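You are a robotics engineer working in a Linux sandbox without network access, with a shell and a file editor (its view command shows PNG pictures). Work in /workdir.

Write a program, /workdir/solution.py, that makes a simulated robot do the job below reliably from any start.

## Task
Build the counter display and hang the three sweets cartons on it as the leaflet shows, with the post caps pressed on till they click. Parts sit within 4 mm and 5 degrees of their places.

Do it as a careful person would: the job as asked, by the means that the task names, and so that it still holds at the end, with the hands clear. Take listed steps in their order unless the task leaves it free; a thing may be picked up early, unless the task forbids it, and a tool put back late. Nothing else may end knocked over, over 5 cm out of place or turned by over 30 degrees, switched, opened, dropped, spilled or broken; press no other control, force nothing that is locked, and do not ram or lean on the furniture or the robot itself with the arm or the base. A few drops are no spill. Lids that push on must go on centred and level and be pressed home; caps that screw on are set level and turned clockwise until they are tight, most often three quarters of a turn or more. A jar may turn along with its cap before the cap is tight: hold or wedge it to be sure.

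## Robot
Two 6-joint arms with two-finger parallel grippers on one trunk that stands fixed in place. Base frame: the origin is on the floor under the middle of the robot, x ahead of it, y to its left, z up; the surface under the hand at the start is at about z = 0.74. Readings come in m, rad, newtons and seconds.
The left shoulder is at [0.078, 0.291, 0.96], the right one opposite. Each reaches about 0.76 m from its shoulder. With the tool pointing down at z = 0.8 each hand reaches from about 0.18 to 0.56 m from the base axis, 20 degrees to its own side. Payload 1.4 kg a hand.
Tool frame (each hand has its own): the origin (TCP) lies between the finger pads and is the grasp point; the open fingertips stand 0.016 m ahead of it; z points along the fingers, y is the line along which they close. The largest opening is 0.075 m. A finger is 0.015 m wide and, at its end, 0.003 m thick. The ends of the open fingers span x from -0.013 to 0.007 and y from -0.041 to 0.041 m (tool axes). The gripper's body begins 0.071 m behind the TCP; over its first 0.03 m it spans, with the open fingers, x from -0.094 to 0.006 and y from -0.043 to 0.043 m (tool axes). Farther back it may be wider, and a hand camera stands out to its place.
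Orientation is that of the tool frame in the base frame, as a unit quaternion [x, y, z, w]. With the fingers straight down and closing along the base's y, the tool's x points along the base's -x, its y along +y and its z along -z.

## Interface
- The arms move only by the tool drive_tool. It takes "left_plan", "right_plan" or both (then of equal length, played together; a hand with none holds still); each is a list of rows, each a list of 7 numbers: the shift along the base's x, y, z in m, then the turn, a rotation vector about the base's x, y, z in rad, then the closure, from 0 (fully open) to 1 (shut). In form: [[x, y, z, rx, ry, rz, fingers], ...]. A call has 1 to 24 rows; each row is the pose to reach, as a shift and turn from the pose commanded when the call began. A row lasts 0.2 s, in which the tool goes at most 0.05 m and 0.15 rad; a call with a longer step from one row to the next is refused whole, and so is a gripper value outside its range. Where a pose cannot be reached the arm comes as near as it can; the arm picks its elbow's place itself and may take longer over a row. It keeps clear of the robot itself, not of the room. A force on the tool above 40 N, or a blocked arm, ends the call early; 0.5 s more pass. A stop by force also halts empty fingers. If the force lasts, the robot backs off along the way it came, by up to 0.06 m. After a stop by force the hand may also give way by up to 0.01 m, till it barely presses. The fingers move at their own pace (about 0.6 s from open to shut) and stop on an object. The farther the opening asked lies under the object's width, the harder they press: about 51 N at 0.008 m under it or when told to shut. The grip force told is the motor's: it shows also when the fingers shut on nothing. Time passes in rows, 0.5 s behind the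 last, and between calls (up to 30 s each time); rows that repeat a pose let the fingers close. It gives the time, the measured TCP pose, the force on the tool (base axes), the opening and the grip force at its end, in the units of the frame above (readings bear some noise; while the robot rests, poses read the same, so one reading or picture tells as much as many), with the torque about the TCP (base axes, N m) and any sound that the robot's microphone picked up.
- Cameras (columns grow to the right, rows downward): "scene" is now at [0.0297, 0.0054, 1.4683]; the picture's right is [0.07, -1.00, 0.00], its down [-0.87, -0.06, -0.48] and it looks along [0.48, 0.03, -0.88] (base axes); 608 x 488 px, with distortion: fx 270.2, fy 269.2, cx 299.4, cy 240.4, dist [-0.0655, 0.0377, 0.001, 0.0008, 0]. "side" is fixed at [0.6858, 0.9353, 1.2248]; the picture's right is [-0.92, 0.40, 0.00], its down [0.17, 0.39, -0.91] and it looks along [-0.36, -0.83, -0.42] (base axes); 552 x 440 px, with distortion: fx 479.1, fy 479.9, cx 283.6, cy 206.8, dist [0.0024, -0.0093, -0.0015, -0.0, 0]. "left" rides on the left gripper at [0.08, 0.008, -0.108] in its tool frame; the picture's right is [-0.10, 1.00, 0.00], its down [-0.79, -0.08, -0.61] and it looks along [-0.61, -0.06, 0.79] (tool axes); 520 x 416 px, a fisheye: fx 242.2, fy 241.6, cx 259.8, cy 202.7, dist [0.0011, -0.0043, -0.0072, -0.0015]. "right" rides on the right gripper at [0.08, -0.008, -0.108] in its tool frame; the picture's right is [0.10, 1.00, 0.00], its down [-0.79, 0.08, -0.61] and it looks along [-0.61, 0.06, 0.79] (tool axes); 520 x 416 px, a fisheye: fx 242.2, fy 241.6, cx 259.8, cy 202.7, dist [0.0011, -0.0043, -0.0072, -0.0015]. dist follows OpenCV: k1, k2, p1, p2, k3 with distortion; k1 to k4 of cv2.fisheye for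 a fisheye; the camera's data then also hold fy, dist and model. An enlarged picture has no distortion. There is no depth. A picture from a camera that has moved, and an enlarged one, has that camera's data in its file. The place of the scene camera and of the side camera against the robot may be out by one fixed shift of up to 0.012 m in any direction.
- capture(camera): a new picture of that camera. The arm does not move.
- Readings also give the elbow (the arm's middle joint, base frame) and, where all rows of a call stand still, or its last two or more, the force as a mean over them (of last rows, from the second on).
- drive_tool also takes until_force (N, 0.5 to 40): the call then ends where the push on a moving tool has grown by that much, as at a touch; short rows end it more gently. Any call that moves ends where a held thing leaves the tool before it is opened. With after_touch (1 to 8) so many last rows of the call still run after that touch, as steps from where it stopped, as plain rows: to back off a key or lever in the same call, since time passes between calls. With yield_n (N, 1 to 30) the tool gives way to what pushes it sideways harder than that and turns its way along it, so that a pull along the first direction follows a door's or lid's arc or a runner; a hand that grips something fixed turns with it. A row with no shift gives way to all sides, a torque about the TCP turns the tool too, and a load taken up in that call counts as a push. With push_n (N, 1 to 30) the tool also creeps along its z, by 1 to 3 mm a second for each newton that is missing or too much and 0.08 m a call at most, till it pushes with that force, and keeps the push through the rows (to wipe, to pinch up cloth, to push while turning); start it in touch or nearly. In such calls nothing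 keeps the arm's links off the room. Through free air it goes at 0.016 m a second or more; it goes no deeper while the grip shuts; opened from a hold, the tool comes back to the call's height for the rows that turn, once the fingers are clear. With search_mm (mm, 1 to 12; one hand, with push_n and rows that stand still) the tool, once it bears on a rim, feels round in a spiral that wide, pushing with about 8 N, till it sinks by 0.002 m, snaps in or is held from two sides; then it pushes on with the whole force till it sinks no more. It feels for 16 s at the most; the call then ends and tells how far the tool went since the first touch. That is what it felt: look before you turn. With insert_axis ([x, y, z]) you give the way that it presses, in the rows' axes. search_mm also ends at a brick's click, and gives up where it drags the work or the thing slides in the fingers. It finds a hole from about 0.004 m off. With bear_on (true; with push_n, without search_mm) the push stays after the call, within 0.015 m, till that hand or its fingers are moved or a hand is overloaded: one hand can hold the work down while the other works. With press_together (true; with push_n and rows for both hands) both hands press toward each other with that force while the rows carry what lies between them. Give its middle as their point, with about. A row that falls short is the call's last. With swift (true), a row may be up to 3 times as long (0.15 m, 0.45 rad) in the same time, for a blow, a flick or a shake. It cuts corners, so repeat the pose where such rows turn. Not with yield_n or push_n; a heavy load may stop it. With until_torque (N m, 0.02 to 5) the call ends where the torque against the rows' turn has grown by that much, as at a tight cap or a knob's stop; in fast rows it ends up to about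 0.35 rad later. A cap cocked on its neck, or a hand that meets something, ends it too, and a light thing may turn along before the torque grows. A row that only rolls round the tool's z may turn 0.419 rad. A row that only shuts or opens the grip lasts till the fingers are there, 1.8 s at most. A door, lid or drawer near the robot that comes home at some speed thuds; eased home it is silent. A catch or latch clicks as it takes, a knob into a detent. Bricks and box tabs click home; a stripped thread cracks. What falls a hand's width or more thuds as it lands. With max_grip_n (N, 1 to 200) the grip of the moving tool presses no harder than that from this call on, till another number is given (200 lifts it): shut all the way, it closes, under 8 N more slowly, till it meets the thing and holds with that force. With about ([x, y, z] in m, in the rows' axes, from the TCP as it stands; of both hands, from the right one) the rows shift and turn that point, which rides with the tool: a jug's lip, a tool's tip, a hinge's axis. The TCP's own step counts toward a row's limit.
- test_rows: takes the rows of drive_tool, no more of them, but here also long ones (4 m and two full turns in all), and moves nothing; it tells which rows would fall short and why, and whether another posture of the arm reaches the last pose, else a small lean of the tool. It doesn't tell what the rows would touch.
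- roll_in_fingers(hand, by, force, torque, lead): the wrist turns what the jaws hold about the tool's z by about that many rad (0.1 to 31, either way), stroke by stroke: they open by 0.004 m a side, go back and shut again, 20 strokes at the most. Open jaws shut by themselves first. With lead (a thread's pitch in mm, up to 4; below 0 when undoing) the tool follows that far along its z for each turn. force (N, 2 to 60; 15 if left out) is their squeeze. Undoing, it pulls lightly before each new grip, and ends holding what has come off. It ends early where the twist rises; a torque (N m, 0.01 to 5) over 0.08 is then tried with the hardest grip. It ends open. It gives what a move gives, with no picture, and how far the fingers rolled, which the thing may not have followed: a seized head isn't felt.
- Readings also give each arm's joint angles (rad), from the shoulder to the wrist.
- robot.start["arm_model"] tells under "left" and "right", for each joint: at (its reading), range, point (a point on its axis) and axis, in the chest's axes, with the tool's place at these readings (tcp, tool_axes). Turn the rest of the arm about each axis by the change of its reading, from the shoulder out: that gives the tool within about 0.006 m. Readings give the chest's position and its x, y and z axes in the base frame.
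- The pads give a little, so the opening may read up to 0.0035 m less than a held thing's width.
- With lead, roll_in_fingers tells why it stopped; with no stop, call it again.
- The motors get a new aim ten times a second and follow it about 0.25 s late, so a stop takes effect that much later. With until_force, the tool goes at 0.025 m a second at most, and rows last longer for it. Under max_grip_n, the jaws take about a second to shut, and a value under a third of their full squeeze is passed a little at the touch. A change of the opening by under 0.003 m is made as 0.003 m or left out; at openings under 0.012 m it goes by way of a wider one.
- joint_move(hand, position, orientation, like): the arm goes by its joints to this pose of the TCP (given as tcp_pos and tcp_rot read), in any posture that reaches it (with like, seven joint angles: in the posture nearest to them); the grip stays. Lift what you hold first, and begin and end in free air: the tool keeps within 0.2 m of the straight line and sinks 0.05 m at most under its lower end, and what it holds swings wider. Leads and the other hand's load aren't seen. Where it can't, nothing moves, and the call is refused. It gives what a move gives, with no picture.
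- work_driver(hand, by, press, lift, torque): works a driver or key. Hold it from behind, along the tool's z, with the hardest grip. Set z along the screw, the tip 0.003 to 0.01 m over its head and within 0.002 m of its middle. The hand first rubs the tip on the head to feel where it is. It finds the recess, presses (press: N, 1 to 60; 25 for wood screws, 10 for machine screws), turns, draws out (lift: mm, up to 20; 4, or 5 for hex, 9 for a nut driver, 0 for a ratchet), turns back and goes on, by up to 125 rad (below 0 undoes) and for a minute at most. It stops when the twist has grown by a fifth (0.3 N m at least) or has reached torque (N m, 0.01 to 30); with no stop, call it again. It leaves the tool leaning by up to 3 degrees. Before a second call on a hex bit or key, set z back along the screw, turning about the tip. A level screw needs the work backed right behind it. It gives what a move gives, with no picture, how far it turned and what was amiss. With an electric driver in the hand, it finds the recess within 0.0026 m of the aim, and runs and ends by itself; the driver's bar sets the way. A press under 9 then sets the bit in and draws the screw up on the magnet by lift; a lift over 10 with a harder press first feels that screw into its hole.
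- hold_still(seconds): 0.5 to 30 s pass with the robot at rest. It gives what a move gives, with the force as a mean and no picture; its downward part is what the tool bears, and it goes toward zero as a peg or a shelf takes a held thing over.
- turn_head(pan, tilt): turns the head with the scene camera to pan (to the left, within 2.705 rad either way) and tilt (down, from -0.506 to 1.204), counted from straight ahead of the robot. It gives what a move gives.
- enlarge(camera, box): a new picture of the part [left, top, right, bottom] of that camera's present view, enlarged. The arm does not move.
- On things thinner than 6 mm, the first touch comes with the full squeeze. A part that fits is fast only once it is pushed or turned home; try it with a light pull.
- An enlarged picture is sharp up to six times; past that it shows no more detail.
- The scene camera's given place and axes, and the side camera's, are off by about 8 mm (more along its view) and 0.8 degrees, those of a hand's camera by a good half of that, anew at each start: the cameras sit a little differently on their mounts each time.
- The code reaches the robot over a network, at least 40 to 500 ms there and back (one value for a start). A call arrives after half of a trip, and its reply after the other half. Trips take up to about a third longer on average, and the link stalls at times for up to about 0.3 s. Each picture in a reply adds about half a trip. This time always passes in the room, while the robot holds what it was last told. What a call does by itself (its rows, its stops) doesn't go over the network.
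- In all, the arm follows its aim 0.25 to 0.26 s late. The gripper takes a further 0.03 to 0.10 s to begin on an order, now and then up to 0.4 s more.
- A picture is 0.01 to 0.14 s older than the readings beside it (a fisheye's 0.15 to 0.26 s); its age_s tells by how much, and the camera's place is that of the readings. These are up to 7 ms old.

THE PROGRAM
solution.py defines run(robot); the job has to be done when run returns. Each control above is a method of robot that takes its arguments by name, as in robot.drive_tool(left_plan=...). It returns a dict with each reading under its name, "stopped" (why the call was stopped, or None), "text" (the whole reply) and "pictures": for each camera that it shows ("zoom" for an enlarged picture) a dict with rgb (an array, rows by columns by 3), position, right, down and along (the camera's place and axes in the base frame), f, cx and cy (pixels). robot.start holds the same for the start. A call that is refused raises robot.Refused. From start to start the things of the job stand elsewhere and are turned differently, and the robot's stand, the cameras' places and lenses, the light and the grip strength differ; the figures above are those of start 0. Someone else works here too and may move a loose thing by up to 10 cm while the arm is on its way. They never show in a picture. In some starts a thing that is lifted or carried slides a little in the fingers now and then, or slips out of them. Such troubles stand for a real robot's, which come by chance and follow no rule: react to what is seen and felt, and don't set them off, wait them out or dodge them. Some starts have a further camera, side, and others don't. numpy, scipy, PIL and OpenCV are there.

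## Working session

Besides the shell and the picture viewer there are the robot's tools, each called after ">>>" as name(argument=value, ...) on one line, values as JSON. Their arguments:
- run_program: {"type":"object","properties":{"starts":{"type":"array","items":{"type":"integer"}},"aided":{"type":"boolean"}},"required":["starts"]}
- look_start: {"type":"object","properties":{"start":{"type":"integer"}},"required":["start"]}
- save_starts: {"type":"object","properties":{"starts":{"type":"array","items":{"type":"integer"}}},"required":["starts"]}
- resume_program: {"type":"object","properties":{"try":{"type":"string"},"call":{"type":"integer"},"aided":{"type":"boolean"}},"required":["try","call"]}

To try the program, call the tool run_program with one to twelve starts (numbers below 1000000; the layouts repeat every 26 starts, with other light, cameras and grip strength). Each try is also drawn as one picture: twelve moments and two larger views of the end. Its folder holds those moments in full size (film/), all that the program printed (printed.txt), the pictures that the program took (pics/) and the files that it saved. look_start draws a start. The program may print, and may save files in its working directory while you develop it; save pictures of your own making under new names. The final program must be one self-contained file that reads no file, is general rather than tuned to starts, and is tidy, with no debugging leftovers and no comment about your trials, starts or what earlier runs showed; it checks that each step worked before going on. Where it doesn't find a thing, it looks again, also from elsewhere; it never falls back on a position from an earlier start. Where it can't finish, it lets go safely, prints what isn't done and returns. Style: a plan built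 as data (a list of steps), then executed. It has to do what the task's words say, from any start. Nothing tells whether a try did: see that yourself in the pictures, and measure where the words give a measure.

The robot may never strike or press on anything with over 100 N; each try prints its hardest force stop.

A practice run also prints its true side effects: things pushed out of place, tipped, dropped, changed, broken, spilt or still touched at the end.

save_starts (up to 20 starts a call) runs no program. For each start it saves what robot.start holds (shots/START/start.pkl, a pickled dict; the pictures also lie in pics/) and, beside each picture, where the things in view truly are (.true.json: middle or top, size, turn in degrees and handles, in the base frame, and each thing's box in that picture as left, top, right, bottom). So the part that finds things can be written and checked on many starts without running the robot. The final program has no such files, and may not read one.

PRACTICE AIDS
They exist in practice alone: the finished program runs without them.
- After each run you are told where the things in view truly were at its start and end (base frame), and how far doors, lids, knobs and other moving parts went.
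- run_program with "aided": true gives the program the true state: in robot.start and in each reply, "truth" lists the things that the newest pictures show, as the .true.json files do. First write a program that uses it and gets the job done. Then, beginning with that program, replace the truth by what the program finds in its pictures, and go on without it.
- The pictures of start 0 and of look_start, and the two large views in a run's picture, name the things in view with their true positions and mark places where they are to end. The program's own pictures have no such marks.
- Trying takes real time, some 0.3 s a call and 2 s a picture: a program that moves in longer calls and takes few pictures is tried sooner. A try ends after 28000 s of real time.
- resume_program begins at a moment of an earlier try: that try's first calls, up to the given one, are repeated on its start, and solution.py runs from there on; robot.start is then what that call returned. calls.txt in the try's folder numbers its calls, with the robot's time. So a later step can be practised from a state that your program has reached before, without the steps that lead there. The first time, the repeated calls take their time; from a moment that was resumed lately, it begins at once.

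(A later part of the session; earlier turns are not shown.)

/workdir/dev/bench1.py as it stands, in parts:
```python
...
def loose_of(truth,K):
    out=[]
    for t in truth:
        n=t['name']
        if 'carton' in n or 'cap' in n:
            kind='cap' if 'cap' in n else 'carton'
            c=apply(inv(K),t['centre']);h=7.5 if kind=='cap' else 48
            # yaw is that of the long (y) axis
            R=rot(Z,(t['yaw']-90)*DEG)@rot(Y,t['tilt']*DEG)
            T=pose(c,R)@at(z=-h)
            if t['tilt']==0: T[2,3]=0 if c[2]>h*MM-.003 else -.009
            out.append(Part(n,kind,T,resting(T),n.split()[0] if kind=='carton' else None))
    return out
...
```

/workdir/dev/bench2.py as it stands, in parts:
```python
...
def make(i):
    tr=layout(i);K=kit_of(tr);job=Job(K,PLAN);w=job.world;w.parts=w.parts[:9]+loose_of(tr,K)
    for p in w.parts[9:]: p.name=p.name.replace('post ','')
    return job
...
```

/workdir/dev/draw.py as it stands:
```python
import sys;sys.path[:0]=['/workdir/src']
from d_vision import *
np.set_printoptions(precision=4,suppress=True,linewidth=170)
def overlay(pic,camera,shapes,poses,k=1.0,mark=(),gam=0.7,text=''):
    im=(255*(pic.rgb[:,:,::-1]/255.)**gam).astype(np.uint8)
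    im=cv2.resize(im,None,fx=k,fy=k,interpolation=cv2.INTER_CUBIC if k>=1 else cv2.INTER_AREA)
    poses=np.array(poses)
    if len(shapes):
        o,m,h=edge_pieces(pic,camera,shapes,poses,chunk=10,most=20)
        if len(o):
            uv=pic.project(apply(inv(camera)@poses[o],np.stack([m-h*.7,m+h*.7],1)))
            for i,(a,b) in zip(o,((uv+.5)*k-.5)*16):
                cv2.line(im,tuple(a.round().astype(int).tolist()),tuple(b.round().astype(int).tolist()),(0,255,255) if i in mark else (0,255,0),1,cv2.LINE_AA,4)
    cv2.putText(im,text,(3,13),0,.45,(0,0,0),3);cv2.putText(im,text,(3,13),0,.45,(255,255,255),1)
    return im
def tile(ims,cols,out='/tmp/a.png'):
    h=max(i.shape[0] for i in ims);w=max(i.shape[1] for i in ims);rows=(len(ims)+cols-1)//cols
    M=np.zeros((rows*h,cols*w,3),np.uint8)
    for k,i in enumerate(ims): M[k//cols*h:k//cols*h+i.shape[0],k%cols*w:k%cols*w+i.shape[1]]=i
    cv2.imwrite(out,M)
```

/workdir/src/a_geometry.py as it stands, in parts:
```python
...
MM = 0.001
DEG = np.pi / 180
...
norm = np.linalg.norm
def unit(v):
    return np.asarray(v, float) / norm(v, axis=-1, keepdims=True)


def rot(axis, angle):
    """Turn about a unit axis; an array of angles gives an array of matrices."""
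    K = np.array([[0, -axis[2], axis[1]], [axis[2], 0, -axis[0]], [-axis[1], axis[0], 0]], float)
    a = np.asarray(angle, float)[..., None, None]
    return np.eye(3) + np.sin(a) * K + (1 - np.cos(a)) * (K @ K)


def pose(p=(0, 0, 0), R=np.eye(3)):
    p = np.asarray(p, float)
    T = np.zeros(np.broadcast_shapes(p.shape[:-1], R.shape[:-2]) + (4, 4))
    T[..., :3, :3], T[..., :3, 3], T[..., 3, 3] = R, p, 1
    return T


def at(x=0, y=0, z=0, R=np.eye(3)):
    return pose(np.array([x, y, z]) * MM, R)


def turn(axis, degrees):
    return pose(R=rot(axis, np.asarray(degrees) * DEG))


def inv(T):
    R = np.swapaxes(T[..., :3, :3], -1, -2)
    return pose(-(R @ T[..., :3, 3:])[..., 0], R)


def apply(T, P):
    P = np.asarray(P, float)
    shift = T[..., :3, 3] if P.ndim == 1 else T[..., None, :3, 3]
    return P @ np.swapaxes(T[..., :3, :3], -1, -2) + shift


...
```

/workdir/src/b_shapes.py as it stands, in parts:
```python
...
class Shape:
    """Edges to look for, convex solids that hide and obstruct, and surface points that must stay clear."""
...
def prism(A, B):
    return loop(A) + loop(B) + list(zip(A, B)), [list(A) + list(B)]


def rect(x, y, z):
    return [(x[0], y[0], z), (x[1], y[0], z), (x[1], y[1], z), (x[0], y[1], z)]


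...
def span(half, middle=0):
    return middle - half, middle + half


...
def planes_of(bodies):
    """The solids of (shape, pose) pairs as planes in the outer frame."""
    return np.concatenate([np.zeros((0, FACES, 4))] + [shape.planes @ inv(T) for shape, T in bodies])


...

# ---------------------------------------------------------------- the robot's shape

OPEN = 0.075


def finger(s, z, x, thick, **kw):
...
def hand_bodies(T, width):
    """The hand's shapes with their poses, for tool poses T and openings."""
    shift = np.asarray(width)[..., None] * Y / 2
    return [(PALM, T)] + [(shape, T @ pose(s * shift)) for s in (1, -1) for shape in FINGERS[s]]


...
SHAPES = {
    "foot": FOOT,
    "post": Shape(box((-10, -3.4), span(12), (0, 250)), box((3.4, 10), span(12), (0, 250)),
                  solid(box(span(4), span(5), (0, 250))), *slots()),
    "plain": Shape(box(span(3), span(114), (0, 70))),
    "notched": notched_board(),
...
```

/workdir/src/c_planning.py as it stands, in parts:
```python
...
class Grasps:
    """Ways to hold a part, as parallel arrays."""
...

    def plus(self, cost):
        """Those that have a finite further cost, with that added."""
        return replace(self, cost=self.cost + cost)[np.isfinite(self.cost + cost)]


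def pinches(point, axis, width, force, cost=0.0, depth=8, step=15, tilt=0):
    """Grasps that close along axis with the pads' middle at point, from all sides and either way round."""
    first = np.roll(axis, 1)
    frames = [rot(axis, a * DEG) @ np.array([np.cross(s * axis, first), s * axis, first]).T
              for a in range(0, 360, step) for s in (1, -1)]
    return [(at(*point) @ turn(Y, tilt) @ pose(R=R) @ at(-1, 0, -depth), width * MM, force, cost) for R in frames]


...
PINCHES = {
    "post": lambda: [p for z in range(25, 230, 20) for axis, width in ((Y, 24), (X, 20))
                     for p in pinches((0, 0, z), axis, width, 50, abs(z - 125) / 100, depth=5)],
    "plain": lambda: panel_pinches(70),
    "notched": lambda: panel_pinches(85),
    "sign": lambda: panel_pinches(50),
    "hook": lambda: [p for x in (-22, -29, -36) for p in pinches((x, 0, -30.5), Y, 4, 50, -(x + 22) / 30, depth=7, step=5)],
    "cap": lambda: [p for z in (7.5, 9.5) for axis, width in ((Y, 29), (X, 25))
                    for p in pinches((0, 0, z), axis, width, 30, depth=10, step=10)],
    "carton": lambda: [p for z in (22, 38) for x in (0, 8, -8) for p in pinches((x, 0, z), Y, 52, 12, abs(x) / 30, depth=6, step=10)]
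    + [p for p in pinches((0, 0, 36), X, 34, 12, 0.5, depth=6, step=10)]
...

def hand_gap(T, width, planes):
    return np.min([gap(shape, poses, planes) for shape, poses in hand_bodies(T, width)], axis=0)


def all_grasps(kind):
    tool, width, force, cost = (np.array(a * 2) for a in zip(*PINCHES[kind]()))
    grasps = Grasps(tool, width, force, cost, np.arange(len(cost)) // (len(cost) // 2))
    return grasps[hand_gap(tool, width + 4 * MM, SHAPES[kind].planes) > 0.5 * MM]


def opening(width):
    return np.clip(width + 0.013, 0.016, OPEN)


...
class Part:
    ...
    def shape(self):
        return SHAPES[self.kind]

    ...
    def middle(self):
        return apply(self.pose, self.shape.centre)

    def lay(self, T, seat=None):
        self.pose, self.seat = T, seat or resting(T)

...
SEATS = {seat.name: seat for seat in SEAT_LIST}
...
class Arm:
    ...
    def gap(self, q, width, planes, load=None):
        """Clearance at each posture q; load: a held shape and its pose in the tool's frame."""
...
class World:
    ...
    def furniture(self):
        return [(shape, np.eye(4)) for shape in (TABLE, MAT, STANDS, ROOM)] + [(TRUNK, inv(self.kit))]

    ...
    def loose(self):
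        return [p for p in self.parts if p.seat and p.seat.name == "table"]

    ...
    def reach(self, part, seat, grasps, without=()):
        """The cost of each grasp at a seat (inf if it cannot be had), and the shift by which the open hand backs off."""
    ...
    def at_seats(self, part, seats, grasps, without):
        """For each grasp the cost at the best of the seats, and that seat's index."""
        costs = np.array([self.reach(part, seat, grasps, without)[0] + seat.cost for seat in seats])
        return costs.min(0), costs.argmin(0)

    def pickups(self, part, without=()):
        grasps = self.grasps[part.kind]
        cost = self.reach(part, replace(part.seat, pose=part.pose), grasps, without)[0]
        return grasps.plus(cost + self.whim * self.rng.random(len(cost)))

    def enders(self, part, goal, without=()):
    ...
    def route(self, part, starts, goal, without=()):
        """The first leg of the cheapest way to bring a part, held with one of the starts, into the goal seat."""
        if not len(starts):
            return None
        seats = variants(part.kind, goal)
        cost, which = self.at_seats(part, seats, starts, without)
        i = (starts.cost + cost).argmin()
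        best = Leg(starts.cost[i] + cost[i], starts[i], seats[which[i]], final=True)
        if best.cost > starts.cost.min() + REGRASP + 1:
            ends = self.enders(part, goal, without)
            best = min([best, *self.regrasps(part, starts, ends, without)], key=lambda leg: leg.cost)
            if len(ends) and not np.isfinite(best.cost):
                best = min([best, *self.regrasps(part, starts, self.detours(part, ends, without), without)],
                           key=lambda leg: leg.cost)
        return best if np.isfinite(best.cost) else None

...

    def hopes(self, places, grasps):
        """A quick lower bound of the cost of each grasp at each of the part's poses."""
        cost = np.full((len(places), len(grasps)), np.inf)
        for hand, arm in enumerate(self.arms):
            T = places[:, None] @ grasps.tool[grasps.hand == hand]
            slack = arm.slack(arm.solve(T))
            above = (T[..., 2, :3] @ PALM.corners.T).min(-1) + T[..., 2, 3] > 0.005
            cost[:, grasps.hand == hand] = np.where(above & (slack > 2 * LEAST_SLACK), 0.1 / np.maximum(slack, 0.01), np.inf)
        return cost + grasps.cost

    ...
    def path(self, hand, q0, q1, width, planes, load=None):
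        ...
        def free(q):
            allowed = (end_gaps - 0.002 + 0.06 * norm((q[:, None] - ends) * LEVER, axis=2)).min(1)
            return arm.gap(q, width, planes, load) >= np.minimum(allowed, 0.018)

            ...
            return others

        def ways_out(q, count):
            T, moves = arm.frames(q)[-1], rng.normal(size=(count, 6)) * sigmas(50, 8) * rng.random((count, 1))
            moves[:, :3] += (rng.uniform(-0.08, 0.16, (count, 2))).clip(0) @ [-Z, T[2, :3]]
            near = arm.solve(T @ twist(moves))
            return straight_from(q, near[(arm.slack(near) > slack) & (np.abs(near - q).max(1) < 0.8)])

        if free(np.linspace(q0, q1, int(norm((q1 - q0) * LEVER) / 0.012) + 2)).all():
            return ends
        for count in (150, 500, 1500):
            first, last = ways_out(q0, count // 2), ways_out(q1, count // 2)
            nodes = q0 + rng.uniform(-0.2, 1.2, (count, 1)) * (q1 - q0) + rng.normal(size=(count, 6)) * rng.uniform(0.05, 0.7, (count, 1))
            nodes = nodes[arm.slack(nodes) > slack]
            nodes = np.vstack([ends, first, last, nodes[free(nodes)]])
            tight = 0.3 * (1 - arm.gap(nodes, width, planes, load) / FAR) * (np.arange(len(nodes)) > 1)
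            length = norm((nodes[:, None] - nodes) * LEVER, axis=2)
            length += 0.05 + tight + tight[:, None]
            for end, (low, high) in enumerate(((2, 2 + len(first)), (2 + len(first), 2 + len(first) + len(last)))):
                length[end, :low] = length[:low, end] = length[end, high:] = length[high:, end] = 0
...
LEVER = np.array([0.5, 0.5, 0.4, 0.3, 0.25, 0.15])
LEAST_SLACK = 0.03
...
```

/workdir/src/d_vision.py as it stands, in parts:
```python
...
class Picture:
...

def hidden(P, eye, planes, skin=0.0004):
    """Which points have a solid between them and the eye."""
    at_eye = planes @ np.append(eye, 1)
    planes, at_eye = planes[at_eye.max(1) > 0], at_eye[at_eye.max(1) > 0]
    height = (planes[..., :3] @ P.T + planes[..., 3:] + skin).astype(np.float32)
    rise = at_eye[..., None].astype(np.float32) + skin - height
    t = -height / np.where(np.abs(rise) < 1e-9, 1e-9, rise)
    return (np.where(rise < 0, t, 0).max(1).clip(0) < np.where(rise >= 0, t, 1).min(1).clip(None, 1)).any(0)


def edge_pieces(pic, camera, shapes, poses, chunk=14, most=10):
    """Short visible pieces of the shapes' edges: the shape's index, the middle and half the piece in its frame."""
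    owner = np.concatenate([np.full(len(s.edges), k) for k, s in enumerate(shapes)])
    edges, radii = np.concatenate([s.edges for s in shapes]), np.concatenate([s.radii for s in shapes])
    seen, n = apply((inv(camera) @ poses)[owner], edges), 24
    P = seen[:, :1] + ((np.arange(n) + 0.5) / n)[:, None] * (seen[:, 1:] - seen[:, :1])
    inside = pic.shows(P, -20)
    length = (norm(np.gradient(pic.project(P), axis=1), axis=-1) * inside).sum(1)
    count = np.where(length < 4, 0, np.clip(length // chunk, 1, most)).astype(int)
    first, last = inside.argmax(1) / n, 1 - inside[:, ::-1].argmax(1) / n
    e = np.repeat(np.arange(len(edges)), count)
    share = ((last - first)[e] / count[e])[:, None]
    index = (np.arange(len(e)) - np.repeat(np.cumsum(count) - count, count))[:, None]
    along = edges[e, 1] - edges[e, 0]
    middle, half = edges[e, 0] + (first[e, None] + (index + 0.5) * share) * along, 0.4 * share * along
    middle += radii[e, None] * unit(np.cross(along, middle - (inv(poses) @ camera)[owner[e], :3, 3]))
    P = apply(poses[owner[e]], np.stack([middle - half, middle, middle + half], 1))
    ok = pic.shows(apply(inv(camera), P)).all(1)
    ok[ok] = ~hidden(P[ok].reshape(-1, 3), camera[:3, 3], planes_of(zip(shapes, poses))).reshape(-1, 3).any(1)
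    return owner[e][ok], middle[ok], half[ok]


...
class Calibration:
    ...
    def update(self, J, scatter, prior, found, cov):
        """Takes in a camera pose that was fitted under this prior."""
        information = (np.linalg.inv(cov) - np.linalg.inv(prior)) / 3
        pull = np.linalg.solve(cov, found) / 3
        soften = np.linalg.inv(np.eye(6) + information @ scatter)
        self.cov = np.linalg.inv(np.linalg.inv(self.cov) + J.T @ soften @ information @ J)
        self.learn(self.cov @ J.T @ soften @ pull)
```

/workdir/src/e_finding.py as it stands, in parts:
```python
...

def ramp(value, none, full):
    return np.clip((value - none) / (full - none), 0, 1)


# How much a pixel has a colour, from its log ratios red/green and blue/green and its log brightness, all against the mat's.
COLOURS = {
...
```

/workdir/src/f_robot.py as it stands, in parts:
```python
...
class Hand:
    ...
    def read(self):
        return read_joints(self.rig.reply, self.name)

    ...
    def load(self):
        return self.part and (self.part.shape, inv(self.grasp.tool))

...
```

View /tmp/a.png

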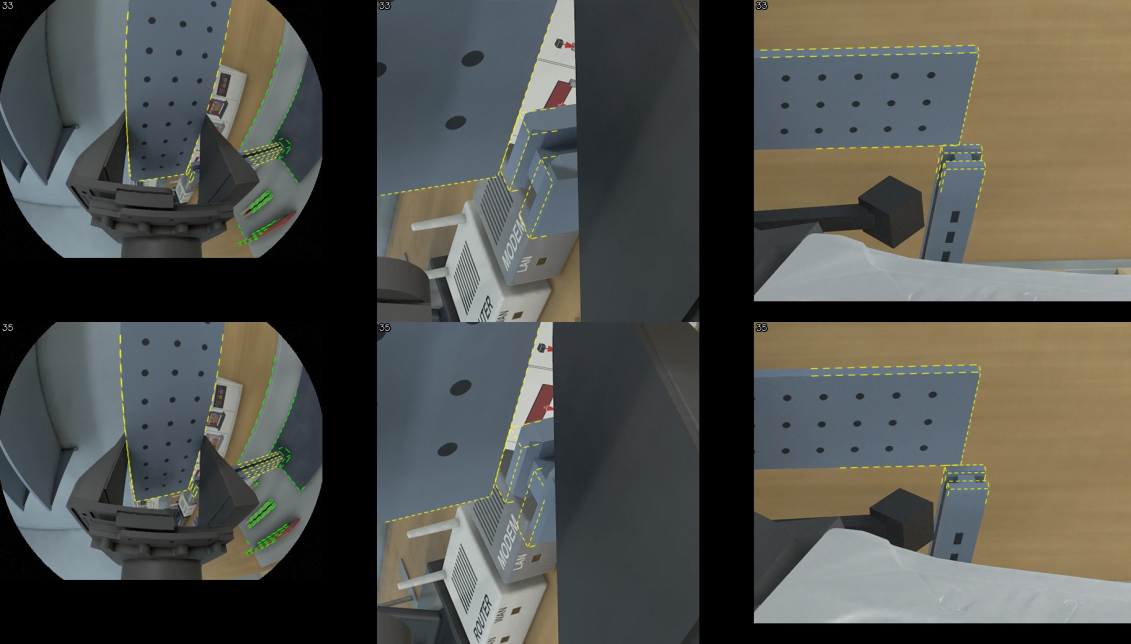

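```bash
cd /workdir; tail -n +41 /tmp/bench2.txt | grep -v '^Setback' | cut -c1-330; cd dev; cat > b5.py <<'E'
from bench2 import *
import c_planning as cp
def skewed(rows,point,turns,size):
    out=[]
    for axis,deg in turns:
        for T,w,f,c in rows:
            S=at(*point)@turn(axis,deg)@inv(at(*point))@T
            a=abs(deg)*DEG
            out.append((S,min(np.abs(S[:3,1])@size*MM,w/np.cos(a)+.015*np.tan(a)),f,c+abs(deg)/10))
    return out
def capg(turns):
    rows=[]
    for z in (9.5,):
        for axis,w in((Y,29),(X,25)):
            b=pinches((0,0,z),axis,w,30,depth=10,step=10);rows+=skewed(b,(0,0,z),turns,np.array([25,29,15]))
    return rows
def cartg(turns):
    rows=[]
    for z in (22,38):
      for x in (8,-8,0):
        for axis,w in((Y,52),(X,34)):
            if axis is X and x: continue
            b=pinches((x,0,z),axis,w,12,depth=10,step=10);rows+=skewed(b,(x,0,z),turns,np.array([34,52,96]))
    return rows
sets={'zero':[(Z,0)],'Z20':[(Z,20),(Z,-20)],'Z40':[(Z,40),(Z,-40)],'X20':[(X,20),(X,-20)],'X30':[(X,30),(X,-30)],'Y20':[(Y,20),(Y,-20)]}
G={}
for k,t in sets.items():
    cp.PINCHES['cap']=lambda:capg(t);cp.PINCHES['carton']=lambda:cartg(t)
    G[k]={kind:all_grasps(kind) for kind in('cap','carton')}
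for i,name in ((2,'yellow'),(3,'cap'),(6,'cap'),(7,'cap'),(9,'cap'),(14,'cap'),(16,'cap'),(17,'pink'),(24,'red')):
    job=make(i);w=job.world;p=max([p for p in w.loose() if name in p.name],key=lambda p:p.middle[0])
    for stage in (0,1,2):
        if stage: w.parts[stage].lay(SEATS['socket %d'%(stage-1)].pose,SEATS['socket %d'%(stage-1)])
        if stage==1: continue
        out={}
        for k in sets:
            w.grasps.update(G[k]);g=w.pickups(p);out[k]='%d/%.1f'%(len(g),g.cost.min(initial=99))
        print(i,name,stage,out)
E
python b5.py
```

```text
19 (0.365 0.13) 76s rows 484s <behind red sweets carton> red:r>table(7) <behind cap> cap:l>table(7) <behind cap> cap:l>table(7) plain:l>air(8) hook:r>rail 1(7) yellow:r>table(7) <TROUBLE no free way for the right arm> <TROUBLE no free way for the right arm> <TROUBLE no free way for the right arm> <TROUBLE no free way for the rig
20 (0.465 0.03) 33s rows 468s plain:l>air(6) <blocker yellow sweets carton> yellow:r>table(6) sign:l>air(8) red:l>table(6) 
21 (0.465 -0.07) 6s rows 304s plain:l>air(8) hook:r>rail 0(7) sign:r>air(8) <TROUBLE there is no way to get at the cap> <TROUBLE there is no way to get at the cap> <TROUBLE there is no way to get at the cap> <TROUBLE there is no way to get at the cap> <TROUBLE there is no way to get at the cap> <TROUBLE there is no way to get at
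22 (0.415 -0.02) 7s rows 423s plain:l>air(7) hook:r>notch 1(6) red:r>table(6) 
2 yellow 0 {'zero': '0/99.0', 'Z20': '0/99.0', 'Z40': '0/99.0', 'X20': '0/99.0', 'X30': '0/99.0', 'Y20': '0/99.0'}
2 yellow 2 {'zero': '1/1.5', 'Z20': '2/3.1', 'Z40': '0/99.0', 'X20': '0/99.0', 'X30': '1/4.3', 'Y20': '2/3.5'}
3 cap 0 {'zero': '0/99.0', 'Z20': '0/99.0', 'Z40': '0/99.0', 'X20': '0/99.0', 'X30': '0/99.0', 'Y20': '0/99.0'}
3 cap 2 {'zero': '0/99.0', 'Z20': '1/3.8', 'Z40': '1/7.0', 'X20': '0/99.0', 'X30': '0/99.0', 'Y20': '0/99.0'}
6 cap 0 {'zero': '1/1.3', 'Z20': '0/99.0', 'Z40': '0/99.0', 'X20': '1/3.5', 'X30': '3/4.7', 'Y20': '2/3.3'}
6 cap 2 {'zero': '0/99.0', 'Z20': '0/99.0', 'Z40': '0/99.0', 'X20': '0/99.0', 'X30': '2/5.1', 'Y20': '0/99.0'}
7 cap 0 {'zero': '0/99.0', 'Z20': '0/99.0', 'Z40': '0/99.0', 'X20': '0/99.0', 'X30': '0/99.0', 'Y20': '0/99.0'}
7 cap 2 {'zero': '0/99.0', 'Z20': '2/3.2', 'Z40': '2/5.6', 'X20': '0/99.0', 'X30': '0/99.0', 'Y20': '0/99.0'}
9 cap 0 {'zero': '3/1.6', 'Z20': '3/3.7', 'Z40': '2/5.5', 'X20': '2/3.6', 'X30': '2/4.6', 'Y20': '4/4.0'}
9 cap 2 {'zero': '1/1.7', 'Z20': '2/3.9', 'Z40': '0/99.0', 'X20': '2/3.7', 'X30': '2/4.7', 'Y20': '0/99.0'}
14 cap 0 {'zero': '0/99.0', 'Z20': '0/99.0', 'Z40': '0/99.0', 'X20': '0/99.0', 'X30': '0/99.0', 'Y20': '0/99.0'}
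14 cap 2 {'zero': '0/99.0', 'Z20': '0/99.0', 'Z40': '0/99.0', 'X20': '0/99.0', 'X30': '0/99.0', 'Y20': '0/99.0'}
16 cap 0 {'zero': '0/99.0', 'Z20': '2/3.1', 'Z40': '4/5.1', 'X20': '0/99.0', 'X30': '0/99.0', 'Y20': '0/99.0'}
16 cap 2 {'zero': '3/1.2', 'Z20': '10/3.2', 'Z40': '14/5.2', 'X20': '0/99.0', 'X30': '0/99.0', 'Y20': '6/3.2'}
17 pink 0 {'zero': '0/99.0', 'Z20': '0/99.0', 'Z40': '0/99.0', 'X20': '0/99.0', 'X30': '0/99.0', 'Y20': '0/99.0'}
17 pink 2 {'zero': '2/1.0', 'Z20': '0/99.0', 'Z40': '0/99.0', 'X20': '2/3.0', 'X30': '1/4.6', 'Y20': '4/3.0'}
24 red 0 {'zero': '0/99.0', 'Z20': '0/99.0', 'Z40': '4/4.6', 'X20': '0/99.0', 'X30': '0/99.0', 'Y20': '6/2.9'}
24 red 2 {'zero': '1/2.2', 'Z20': '3/3.2', 'Z40': '5/4.8', 'X20': '2/4.2', 'X30': '2/5.2', 'Y20': '3/3.6'}
```

```bash
cd /workdir; ls shots/14 shots/14/pics; python - <<'E'
import cv2,numpy as np,glob
ims=[]
for s in (14,2,3,6,7,21):
    im=cv2.imread(glob.glob(f'shots/{s}/pics/*scene.png')[0]);h,w=im.shape[:2]
    im=cv2.resize(im[int(h*.1):int(h*.72),int(w*.15):int(w*.9)],(640,424),interpolation=cv2.INTER_CUBIC);cv2.putText(im,str(s),(5,20),0,.7,(0,0,255),2);ims.append(im)
cv2.imwrite('/tmp/a.png',np.vstack([np.hstack(ims[:3]),np.hstack(ims[3:])]))
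E
```

```text
shots/14:
pics
start.pkl

shots/14/pics:
000_left.json
000_left.png
000_left.true.json
000_right.json
000_right.png
000_right.true.json
000_scene.json
000_scene.png
000_scene.true.json
000_side.json
000_side.png
000_side.true.json
```

View /tmp/a.png

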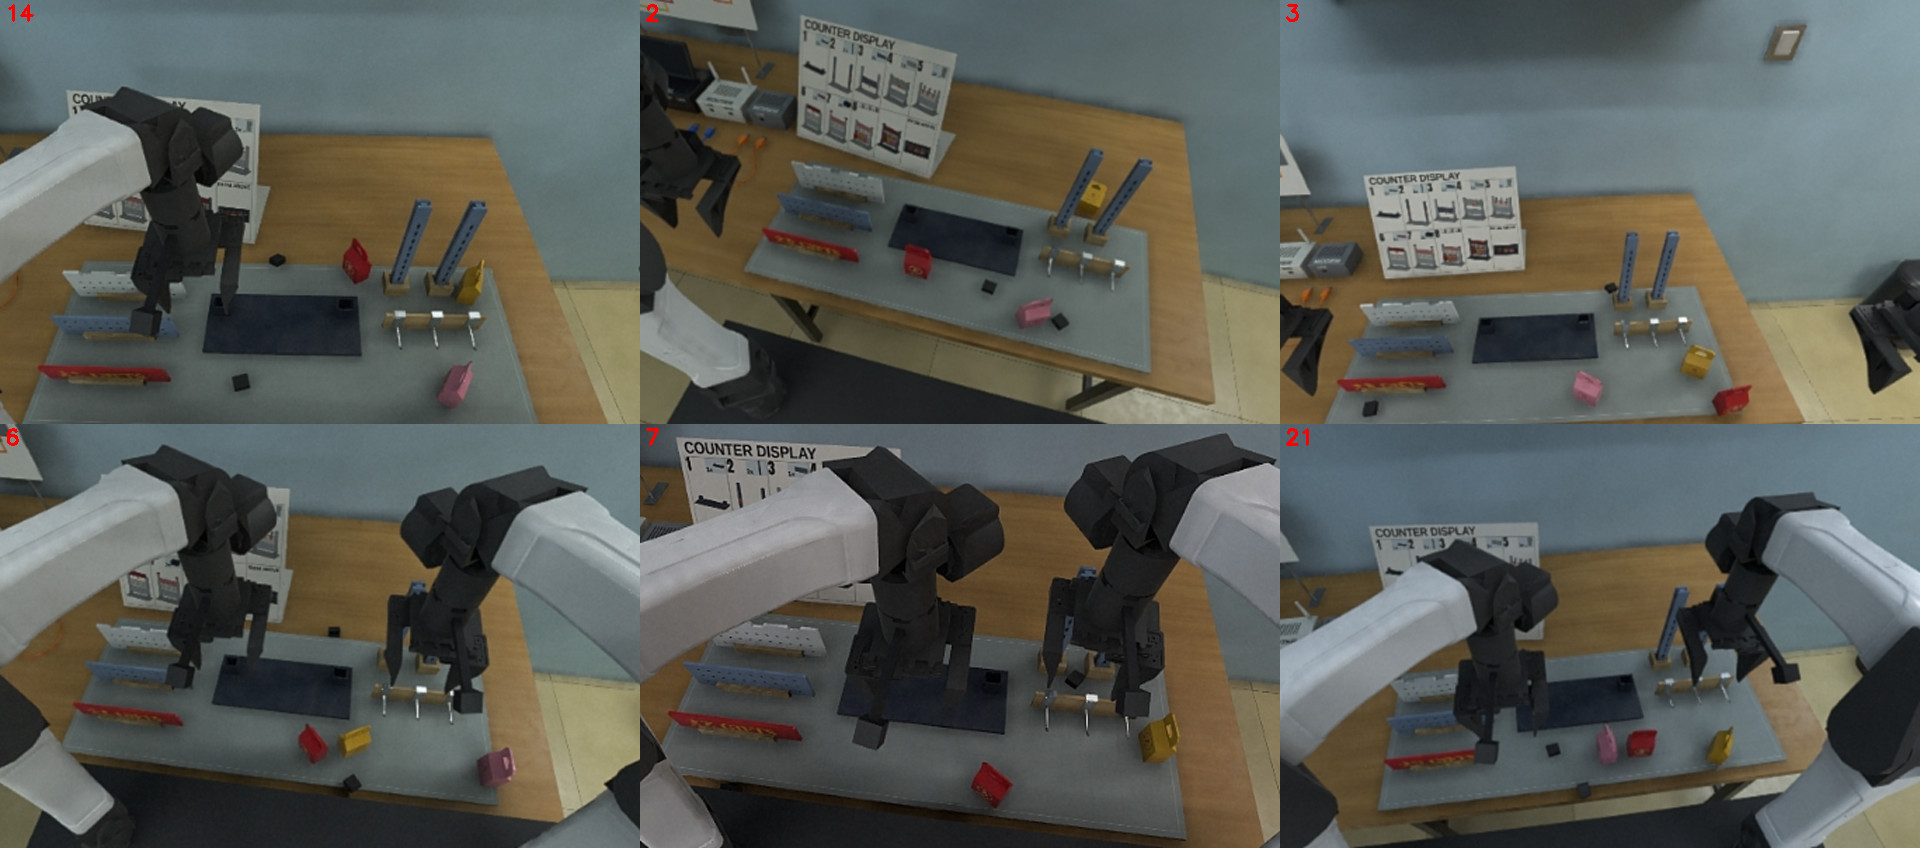

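```bash
cd /workdir/dev; cat > b6.py <<'E'
from draw import *
from bench1 import *
from e_finding import *
import pickle
ims=[]
R=Shape(prism(rect((165, 420), (40, 520), TABLE_Z), rect((260, 420), (40, 520), 270)),box((170, 500), (480, 1200), (TABLE_Z, 150)), box((-40, 170), (540, 1200), (TABLE_Z, 10)),spacing=2000)
for s in (26,28,30,34):
    L=pickle.load(open(f'../runs/008_start{s}/log.pkl','rb'));head=pickle.load(open(f'/tmp/head{s}.pkl','rb'))
    whole=Picture(L[3][2]['pictures']['scene'])
    ims.append(overlay(whole,head,[R,MAT],[np.eye(4)]*2,2.2)[130:620,50:900])
tile(ims,2)
E
python b6.py
```

```text
(no output)
```

View /tmp/a.png

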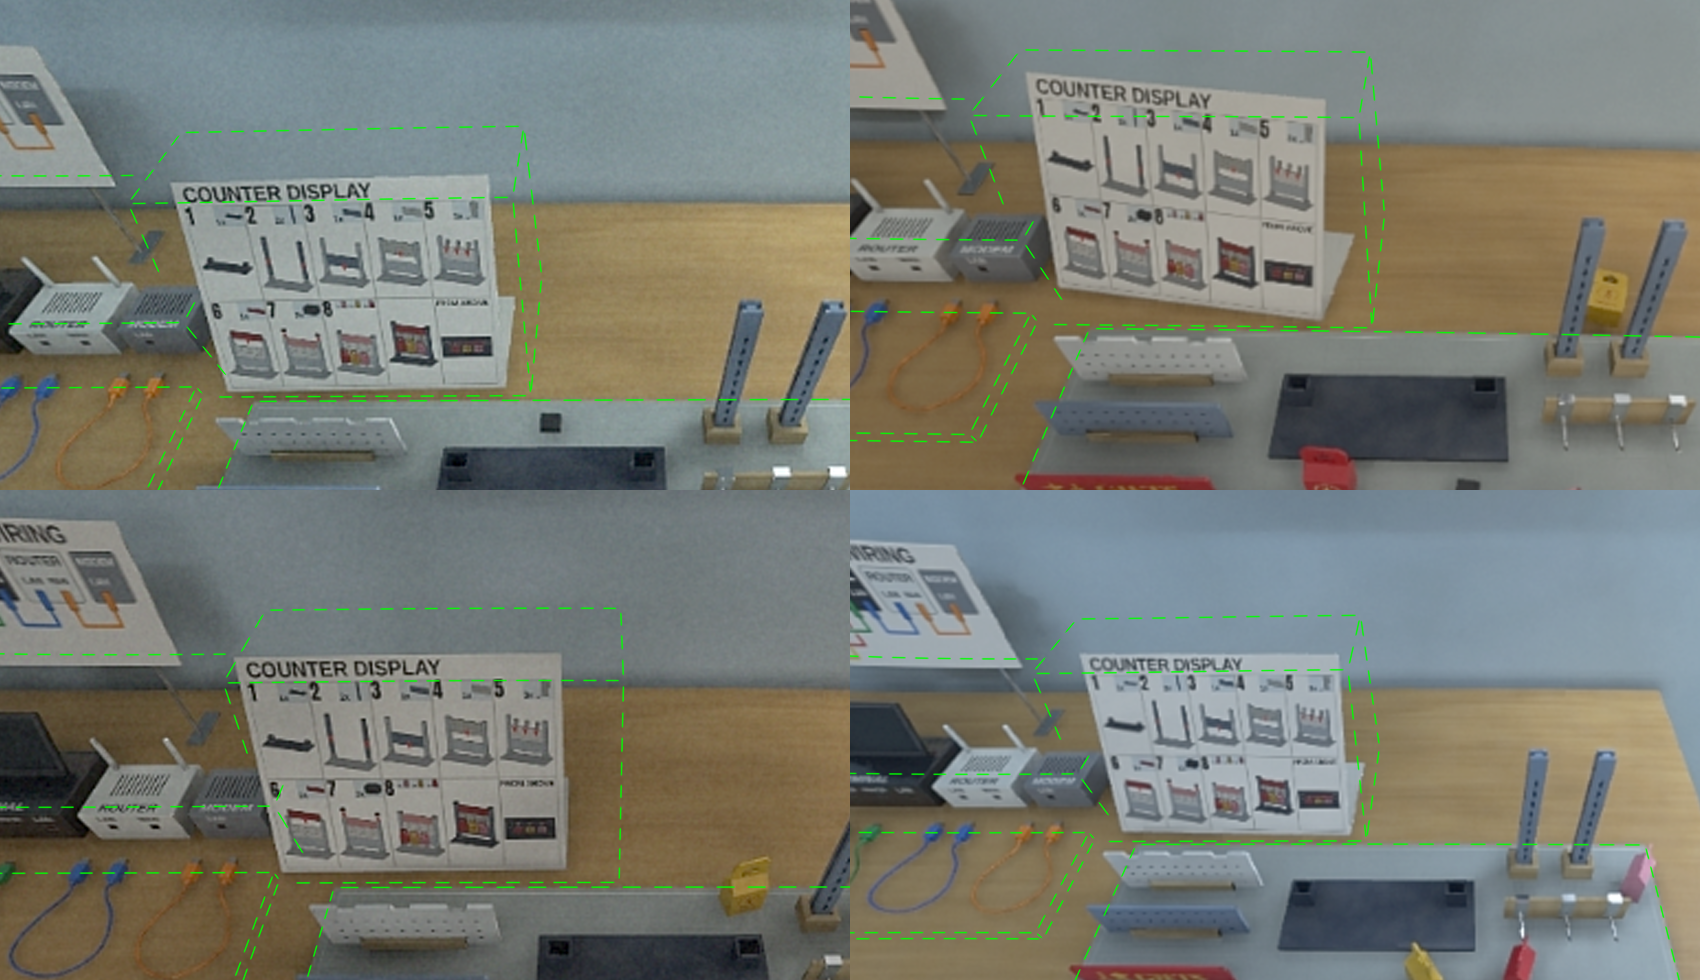

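```bash
cd /workdir; pkill -f bench2.py; python - <<'E'
s=open('src/c_planning.py').read()
v=open('src/d_vision.py').read()
b=open('src/b_shapes.py').read()
# move hidden to shapes
i=v.index('def hidden(');j=v.index('def edge_pieces(')
hid=v[i:j];v=v[:i]+v[j:]
b=b.replace("# ---------------------------------------------------------------- the robot's shape",hid+"# ---------------------------------------------------------------- the robot's shape")
b=b.replace("OPEN = 0.075\n","OPEN = 0.075\nHAND_EYE = np.array([80, 0, -108]) * MM\n")
open('src/d_vision.py','w').write(v);open('src/b_shapes.py','w').write(b)

s=s.replace('''    "hook": lambda: [p for x in (-22, -29, -36) for p in pinches((x, 0, -30.5), Y, 4, 50, -(x + 22) / 30, depth=7, step=5)],
    "cap": lambda: [p for z in (7.5, 9.5) for axis, width in ((Y, 29), (X, 25))
                    for p in pinches((0, 0, z), axis, width, 30, depth=10, step=10)],''',
'''    "hook": lambda: [p for x in (-22, -29, -36) for p in pinches((x, 0, -30.5), Y, 4, 50, -(x + 22) / 30, depth=7, step=5)]
    + pinches((0, 0, -5), X, 13.4, 50, 0.3, step=10),
    "cap": lambda: [p for z in (7.5, 9.5, 11) for axis, width in ((Y, 29), (X, 25))
                    for p in pinches((0, 0, z), axis, width, 30, z / 15 - 0.5, depth=10, step=10)],''')
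s=s.replace('''def hand_gap(T, width, planes):''','''# Blocks (mm) within the parts that the fingers can close on: the axes to close along, the skew (degrees) and force they bear.
BLOCKS = {
    "post": [((span(10), span(12), (50, 200)), (0, 1), 15, 50)],
    "plain": [((span(3), span(80), (0, 70)), (0, 2, 2), 15, 30)],
    "notched": [((span(3), span(110), (0, 75)), (0,), 10, 50), *[((span(3), span(24.5, y), (77, 85)), (1,), 8, 50) for y in (35, -35)]],
    "sign": [((span(3), span(80), (0, 50)), (0, 2, 2), 15, 30)],
    "hook": [(((-6.7, -3.7), span(10), (-40, 0)), (0, 1), 15, 30), ((span(6.7), span(10), (-17, 4)), (0, 1), 25, 30),
             (((-50, -10), span(2), span(2, -30)), (1, 2), 45, 50)],
    "cap": [((span(12.5), span(14.5), (0, 15)), (0, 1, 0, 1, 2), 40, 20)],
    "carton": [((span(17), span(26), (0, 52)), (0, 1, 1), 28, 12), ((span(1.5), span(24), (68, 96)), (0,), 15, 15)],
}


def random_grasps(kind, rng, n):
    """Grasps anywhere on the part's blocks and from any side, also askew."""
    blocks = [(np.array(size).T * MM, np.eye(3)[k], skew, force) for size, axes, skew, force in BLOCKS[kind] for k in axes]
    size, axis, most, force = (np.array(a)[rng.integers(len(blocks), size=n)] if 0 else np.array(a) for a in zip(*blocks))
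    pick = rng.integers(len(blocks), size=n)
    size, axis, skew, force = size[pick], axis[pick], most[pick] * DEG * rng.random(n), force[pick]
    extent = size[:, 1] - size[:, 0]
    shift = (extent - 6 * MM).clip(0) * rng.uniform(-0.5, 0.5, (n, 3)) * (1 - axis)
    y = rng.choice([-1, 1], (n, 1)) * unit(axis + np.tan(skew)[:, None] * unit(np.cross(axis, rng.normal(size=(n, 3)))))
    z = unit(np.cross(y, rng.normal(size=(n, 3))))
    tool = pose(size.mean(1) + shift, np.stack([np.cross(y, z), y, z], -1)) @ pose(rng.uniform([-3, 0, -12], [1, 0, -5], (n, 3)) * MM)
    width = np.minimum((np.abs(y) * extent).sum(1), (extent * axis).sum(1) / np.cos(skew) + 0.015 * np.tan(skew))
    cost = 2 + 5 * skew + norm(size.mean(1) + shift - SHAPES[kind].centre, axis=1) / SHAPES[kind].radius
    return Grasps(tool, width, force, cost, rng.integers(2, size=n))[width < OPEN - 4 * MM]


def hand_gap(T, width, planes):''')
s=s.replace("    size, axis, most, force = (np.array(a)[rng.integers(len(blocks), size=n)] if 0 else np.array(a) for a in zip(*blocks))\n    pick = rng.integers(len(blocks), size=n)\n    size, axis, skew, force = size[pick], axis[pick], most[pick] * DEG * rng.random(n), force[pick]\n",
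"    pick = rng.integers(len(blocks), size=n)\n    size, axis, skew, force = (np.array(a)[pick] for a in zip(*blocks))\n    skew = skew * DEG * rng.random(n)\n")
s=s.replace('''    grasps = Grasps(tool, width, force, cost, np.arange(len(cost)) // (len(cost) // 2))
    return grasps[hand_gap(tool, width + 4 * MM, SHAPES[kind].planes) > 0.5 * MM]
''','''    grasps = fitting(kind, Grasps(tool, width, force, cost, np.arange(len(cost)) // (len(cost) // 2)))
    corners = SHAPES[kind].corners
    seen = [1 - hidden(apply(inv(T), corners), HAND_EYE, planes_of(hand_bodies(np.eye(4), w))).mean() for T, w in zip(grasps.tool, grasps.width)]
    return grasps.plus(3 * ramp(np.array(seen), 0.45, 0.15))
''')
s=s.replace('''def all_grasps(kind):''','''def fitting(kind, grasps):
    """Those grasps in which nothing but the pads touches the part."""
    return grasps[hand_gap(grasps.tool, grasps.width + 4 * MM, SHAPES[kind].planes) > 0.5 * MM]


def all_grasps(kind):''')
s=s.replace('''        grasps = self.grasps[part.kind]
        cost = self.reach(part, replace(part.seat, pose=part.pose), grasps, without)[0]
        return grasps.plus(cost + self.whim * self.rng.random(len(cost)))
''','''        """The grasps with which a part can be taken from where it is. Odd ones are sought where the usual ones are few."""
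        def possible(grasps):
            cost = self.reach(part, replace(part.seat, pose=part.pose), grasps, without)[0]
            return grasps.plus(cost + self.whim * self.rng.random(len(cost)))

        found = possible(self.grasps[part.kind])
        if odd and len(found) < 8 and part.seat.name == "table":
            grasps = random_grasps(part.kind, self.rng, 120000)
            grasps = grasps[np.isfinite(self.hopes(part.pose[None], grasps, 0.5)[0])]
            grasps = grasps[hand_gap(part.pose @ grasps.tool, opening(grasps.width), planes_of(self.furniture()[:2])) > 0]
            found = found.also(possible(fitting(part.kind, grasps[:3000])))
        return found
''').replace("def pickups(self, part, without=()):","def pickups(self, part, without=(), odd=True):")
s=s.replace('''    def plus(self, cost):''','''    def also(self, other):
        return Grasps(*(np.concatenate(pair) for pair in zip(vars(self).values(), vars(other).values())))

    @property
    def square(self):
        """Whether the pads lie flat enough on the part to put it into place with."""
        return np.abs(self.tool[..., :3, 1]).max(-1) > np.cos(16 * DEG)

    def plus(self, cost):''')
s=s.replace('''        cost, which = self.at_seats(part, seats, starts, without)
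        i = (starts''','''        cost, which = self.at_seats(part, seats, starts, without)
        cost[~starts.square & bool(goal.mates)] = np.inf
        i = (starts''')
s=s.replace("def hopes(self, places, grasps):","def hopes(self, places, grasps, caution=1.0):").replace("(slack > 2 * LEAST_SLACK), 0.1","(slack > 2 * caution * LEAST_SLACK), 0.1")
s=s.replace("return arm.gap(q, width, planes, load) >= np.minimum(allowed, 0.018)","return arm.gap(q, width, planes, load) >= np.minimum(allowed, room)")
s=s.replace('''        if free(np.linspace(q0, q1, int(norm((q1 - q0) * LEVER) / 0.012) + 2)).all():
            return ends
        for count in (150, 500, 1500):
''','''        for count, room in ((150, 0.018), (500, 0.014), (800, 0.009), (1000, 0.005)):
            if free(np.linspace(q0, q1, int(norm((q1 - q0) * LEVER) / 0.012) + 2)).all():
                return ends
''')
open('src/c_planning.py','w').write(s)
e=open('src/e_finding.py').read()
r='''def ramp(value, none, full):
    return np.clip((value - none) / (full - none), 0, 1)


'''
e=e.replace(r,'');open('src/e_finding.py','w').write(e)
a=open('src/a_geometry.py').read();a=a.replace("def rot(axis, angle):",r+"def rot(axis, angle):");open('src/a_geometry.py','w').write(a)
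b=open('dev/bench1.py').read()
b=b.replace("            T=pose(c,R)@at(z=-h)\n","            if 0<t['tilt']<60 and kind=='cap': R=rot(Y if abs(c[1])<.42 else -X,t['tilt']*DEG*np.sign(c[0] if abs(c[1])<.42 else c[1]))@rot(Z,(t['yaw']-90)*DEG)\n            T=pose(c,R)@at(z=-h)\n")
open('dev/bench1.py','w').write(b)
E
cd dev; cat > b5.py <<'E'
from bench2 import *
t=time.time();job=make(0);print('init %.1f'%(time.time()-t))
g=job.world.grasps['hook'];g=g[(g.hand==0)&(g.tool[:,0,2]>0)&(g.tool[:,2,2]<0)&(g.tool[:,0,0]<0)&(g.width<.005)]
print([(round(np.arccos(-T[2,2])/DEG),round(T[0,3]*1e3),round(c,1)) for T,c in zip(g.tool,g.cost)][::2])
for i,name in ((2,'yellow'),(3,'cap'),(6,'cap'),(7,'cap'),(9,'cap'),(14,'cap'),(16,'cap'),(17,'pink'),(24,'red')):
    job=make(i);w=job.world;p=max([p for p in w.loose() if name in p.name],key=lambda p:p.middle[0]);out=[]
    for stage in (0,1,2):
        if stage: w.parts[stage].lay(SEATS['socket %d'%(stage-1)].pose,SEATS['socket %d'%(stage-1)])
        t=time.time();g=w.pickups(p);out.append('%d/%.1f %.1fs'%(len(g),g.cost.min(initial=99),time.time()-t))
    print(i,name,out)
E
python b5.py | sed 's/np.float64//g'
```

```text
init 1.9
[(85, -29, (0.0)), (75, -29, (0.0)), (65, -28, (0.0)), (55, -27, (0.0)), (45, -26, (0.0)), (85, -36, (0.2)), (75, -36, (0.2)), (65, -35, (0.2)), (55, -34, (0.2)), (45, -33, (0.2)), (35, -32, (0.7)), (85, -43, (0.5)), (75, -43, (0.5)), (65, -42, (0.5)), (55, -41, (0.5)), (45, -40, (0.5)), (35, -39, (1.0)), (25, -38, (1.0)), (15, -37, (1.0))]
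2 yellow ['0/99.0 0.4s', '2/5.9 0.4s', '62/3.9 0.4s']
3 cap ['0/99.0 0.4s', '0/99.0 0.3s', '3/5.1 0.3s']
6 cap ['124/1.3 0.5s', '130/1.3 0.4s', '37/4.6 0.4s']
7 cap ['0/99.0 0.5s', '5/4.4 0.7s', '23/3.8 0.7s']
9 cap ['32/1.4 0.3s', '21/1.5 0.3s', '17/1.5 0.3s']
14 cap ['42/3.5 0.4s', '37/3.7 0.4s', '6/5.5 0.4s']
16 cap ['32/4.0 0.5s', '185/1.2 0.5s', '121/1.1 0.5s']
17 pink ['0/99.0 0.3s', '0/99.0 0.3s', '56/2.3 0.3s']
24 red ['247/3.5 1.2s', '27/0.8 0.0s', '611/1.6 1.4s']
```

```bash
cd /workdir/dev; cat > b7.py <<'E'
from bench2 import *
w=make(0).world
def seen(kind,g):
    P=SHAPES[kind].points;P=P[::len(P)//60+1]
    return np.array([1-hidden(apply(inv(T),P),HAND_EYE,planes_of(hand_bodies(np.eye(4),w))).mean() for T,w in zip(g.tool,g.width)])
g=w.grasps['hook'];g=g[(g.hand==0)&(g.tool[:,0,2]>0)&(g.tool[:,2,2]<0)&(g.tool[:,0,0]<0)&(g.width<.005)]
print([(round(np.arccos(-T[2,2])/DEG),round(T[0,3]*1e3),float(round(c,2))) for T,c in zip(g.tool,seen('hook',g))][::2])
g=w.grasps['hook'];g=g[(g.hand==0)&(g.width>.005)];print(seen('hook',g).round(2))
for k in w.grasps: print(k,len(w.grasps[k]),np.percentile(seen(k,w.grasps[k]),[0,5,25,50,100]).round(2))
E
python b7.py
```

```text
[(85, -29, 0.5), (75, -29, 0.46), (65, -28, 0.46), (55, -27, 0.43), (45, -26, 0.41), (85, -36, 0.5), (75, -36, 0.46), (65, -35, 0.46), (55, -34, 0.43), (45, -33, 0.41), (35, -32, 0.39), (85, -43, 0.5), (75, -43, 0.48), (65, -42, 0.46), (55, -41, 0.43), (45, -40, 0.41), (35, -39, 0.39), (25, -38, 0.39), (15, -37, 0.39)]
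[0.98 1.   0.96 1.   1.   0.96 1.   1.   1.   1.   1.   0.98 0.98 1.   1.   1.   1.   1.   0.96 1.   1.   0.96 1.   0.98 1.   0.98 1.   0.98 1.   0.98 1.   0.98 1.
 0.98 1.   1.   1.   1.   1.   1.   1.   1.   1.   1.   1.   1.   1.   1.   0.98 1.   0.98 1.   0.98 1.   0.98 1.   0.98 1.  ]
post 1168 [0.38 0.57 0.91 1.   1.  ]
plain 728 [0.58 0.67 0.83 1.   1.  ]
notched 252 [0.62 0.84 0.97 1.   1.  ]
sign 792 [0.48 0.65 0.81 1.   1.  ]
hook 612 [0.39 0.41 0.89 1.   1.  ]
cap 864 [1. 1. 1. 1. 1.]
carton 988 [0.61 0.87 1.   1.   1.  ]
```

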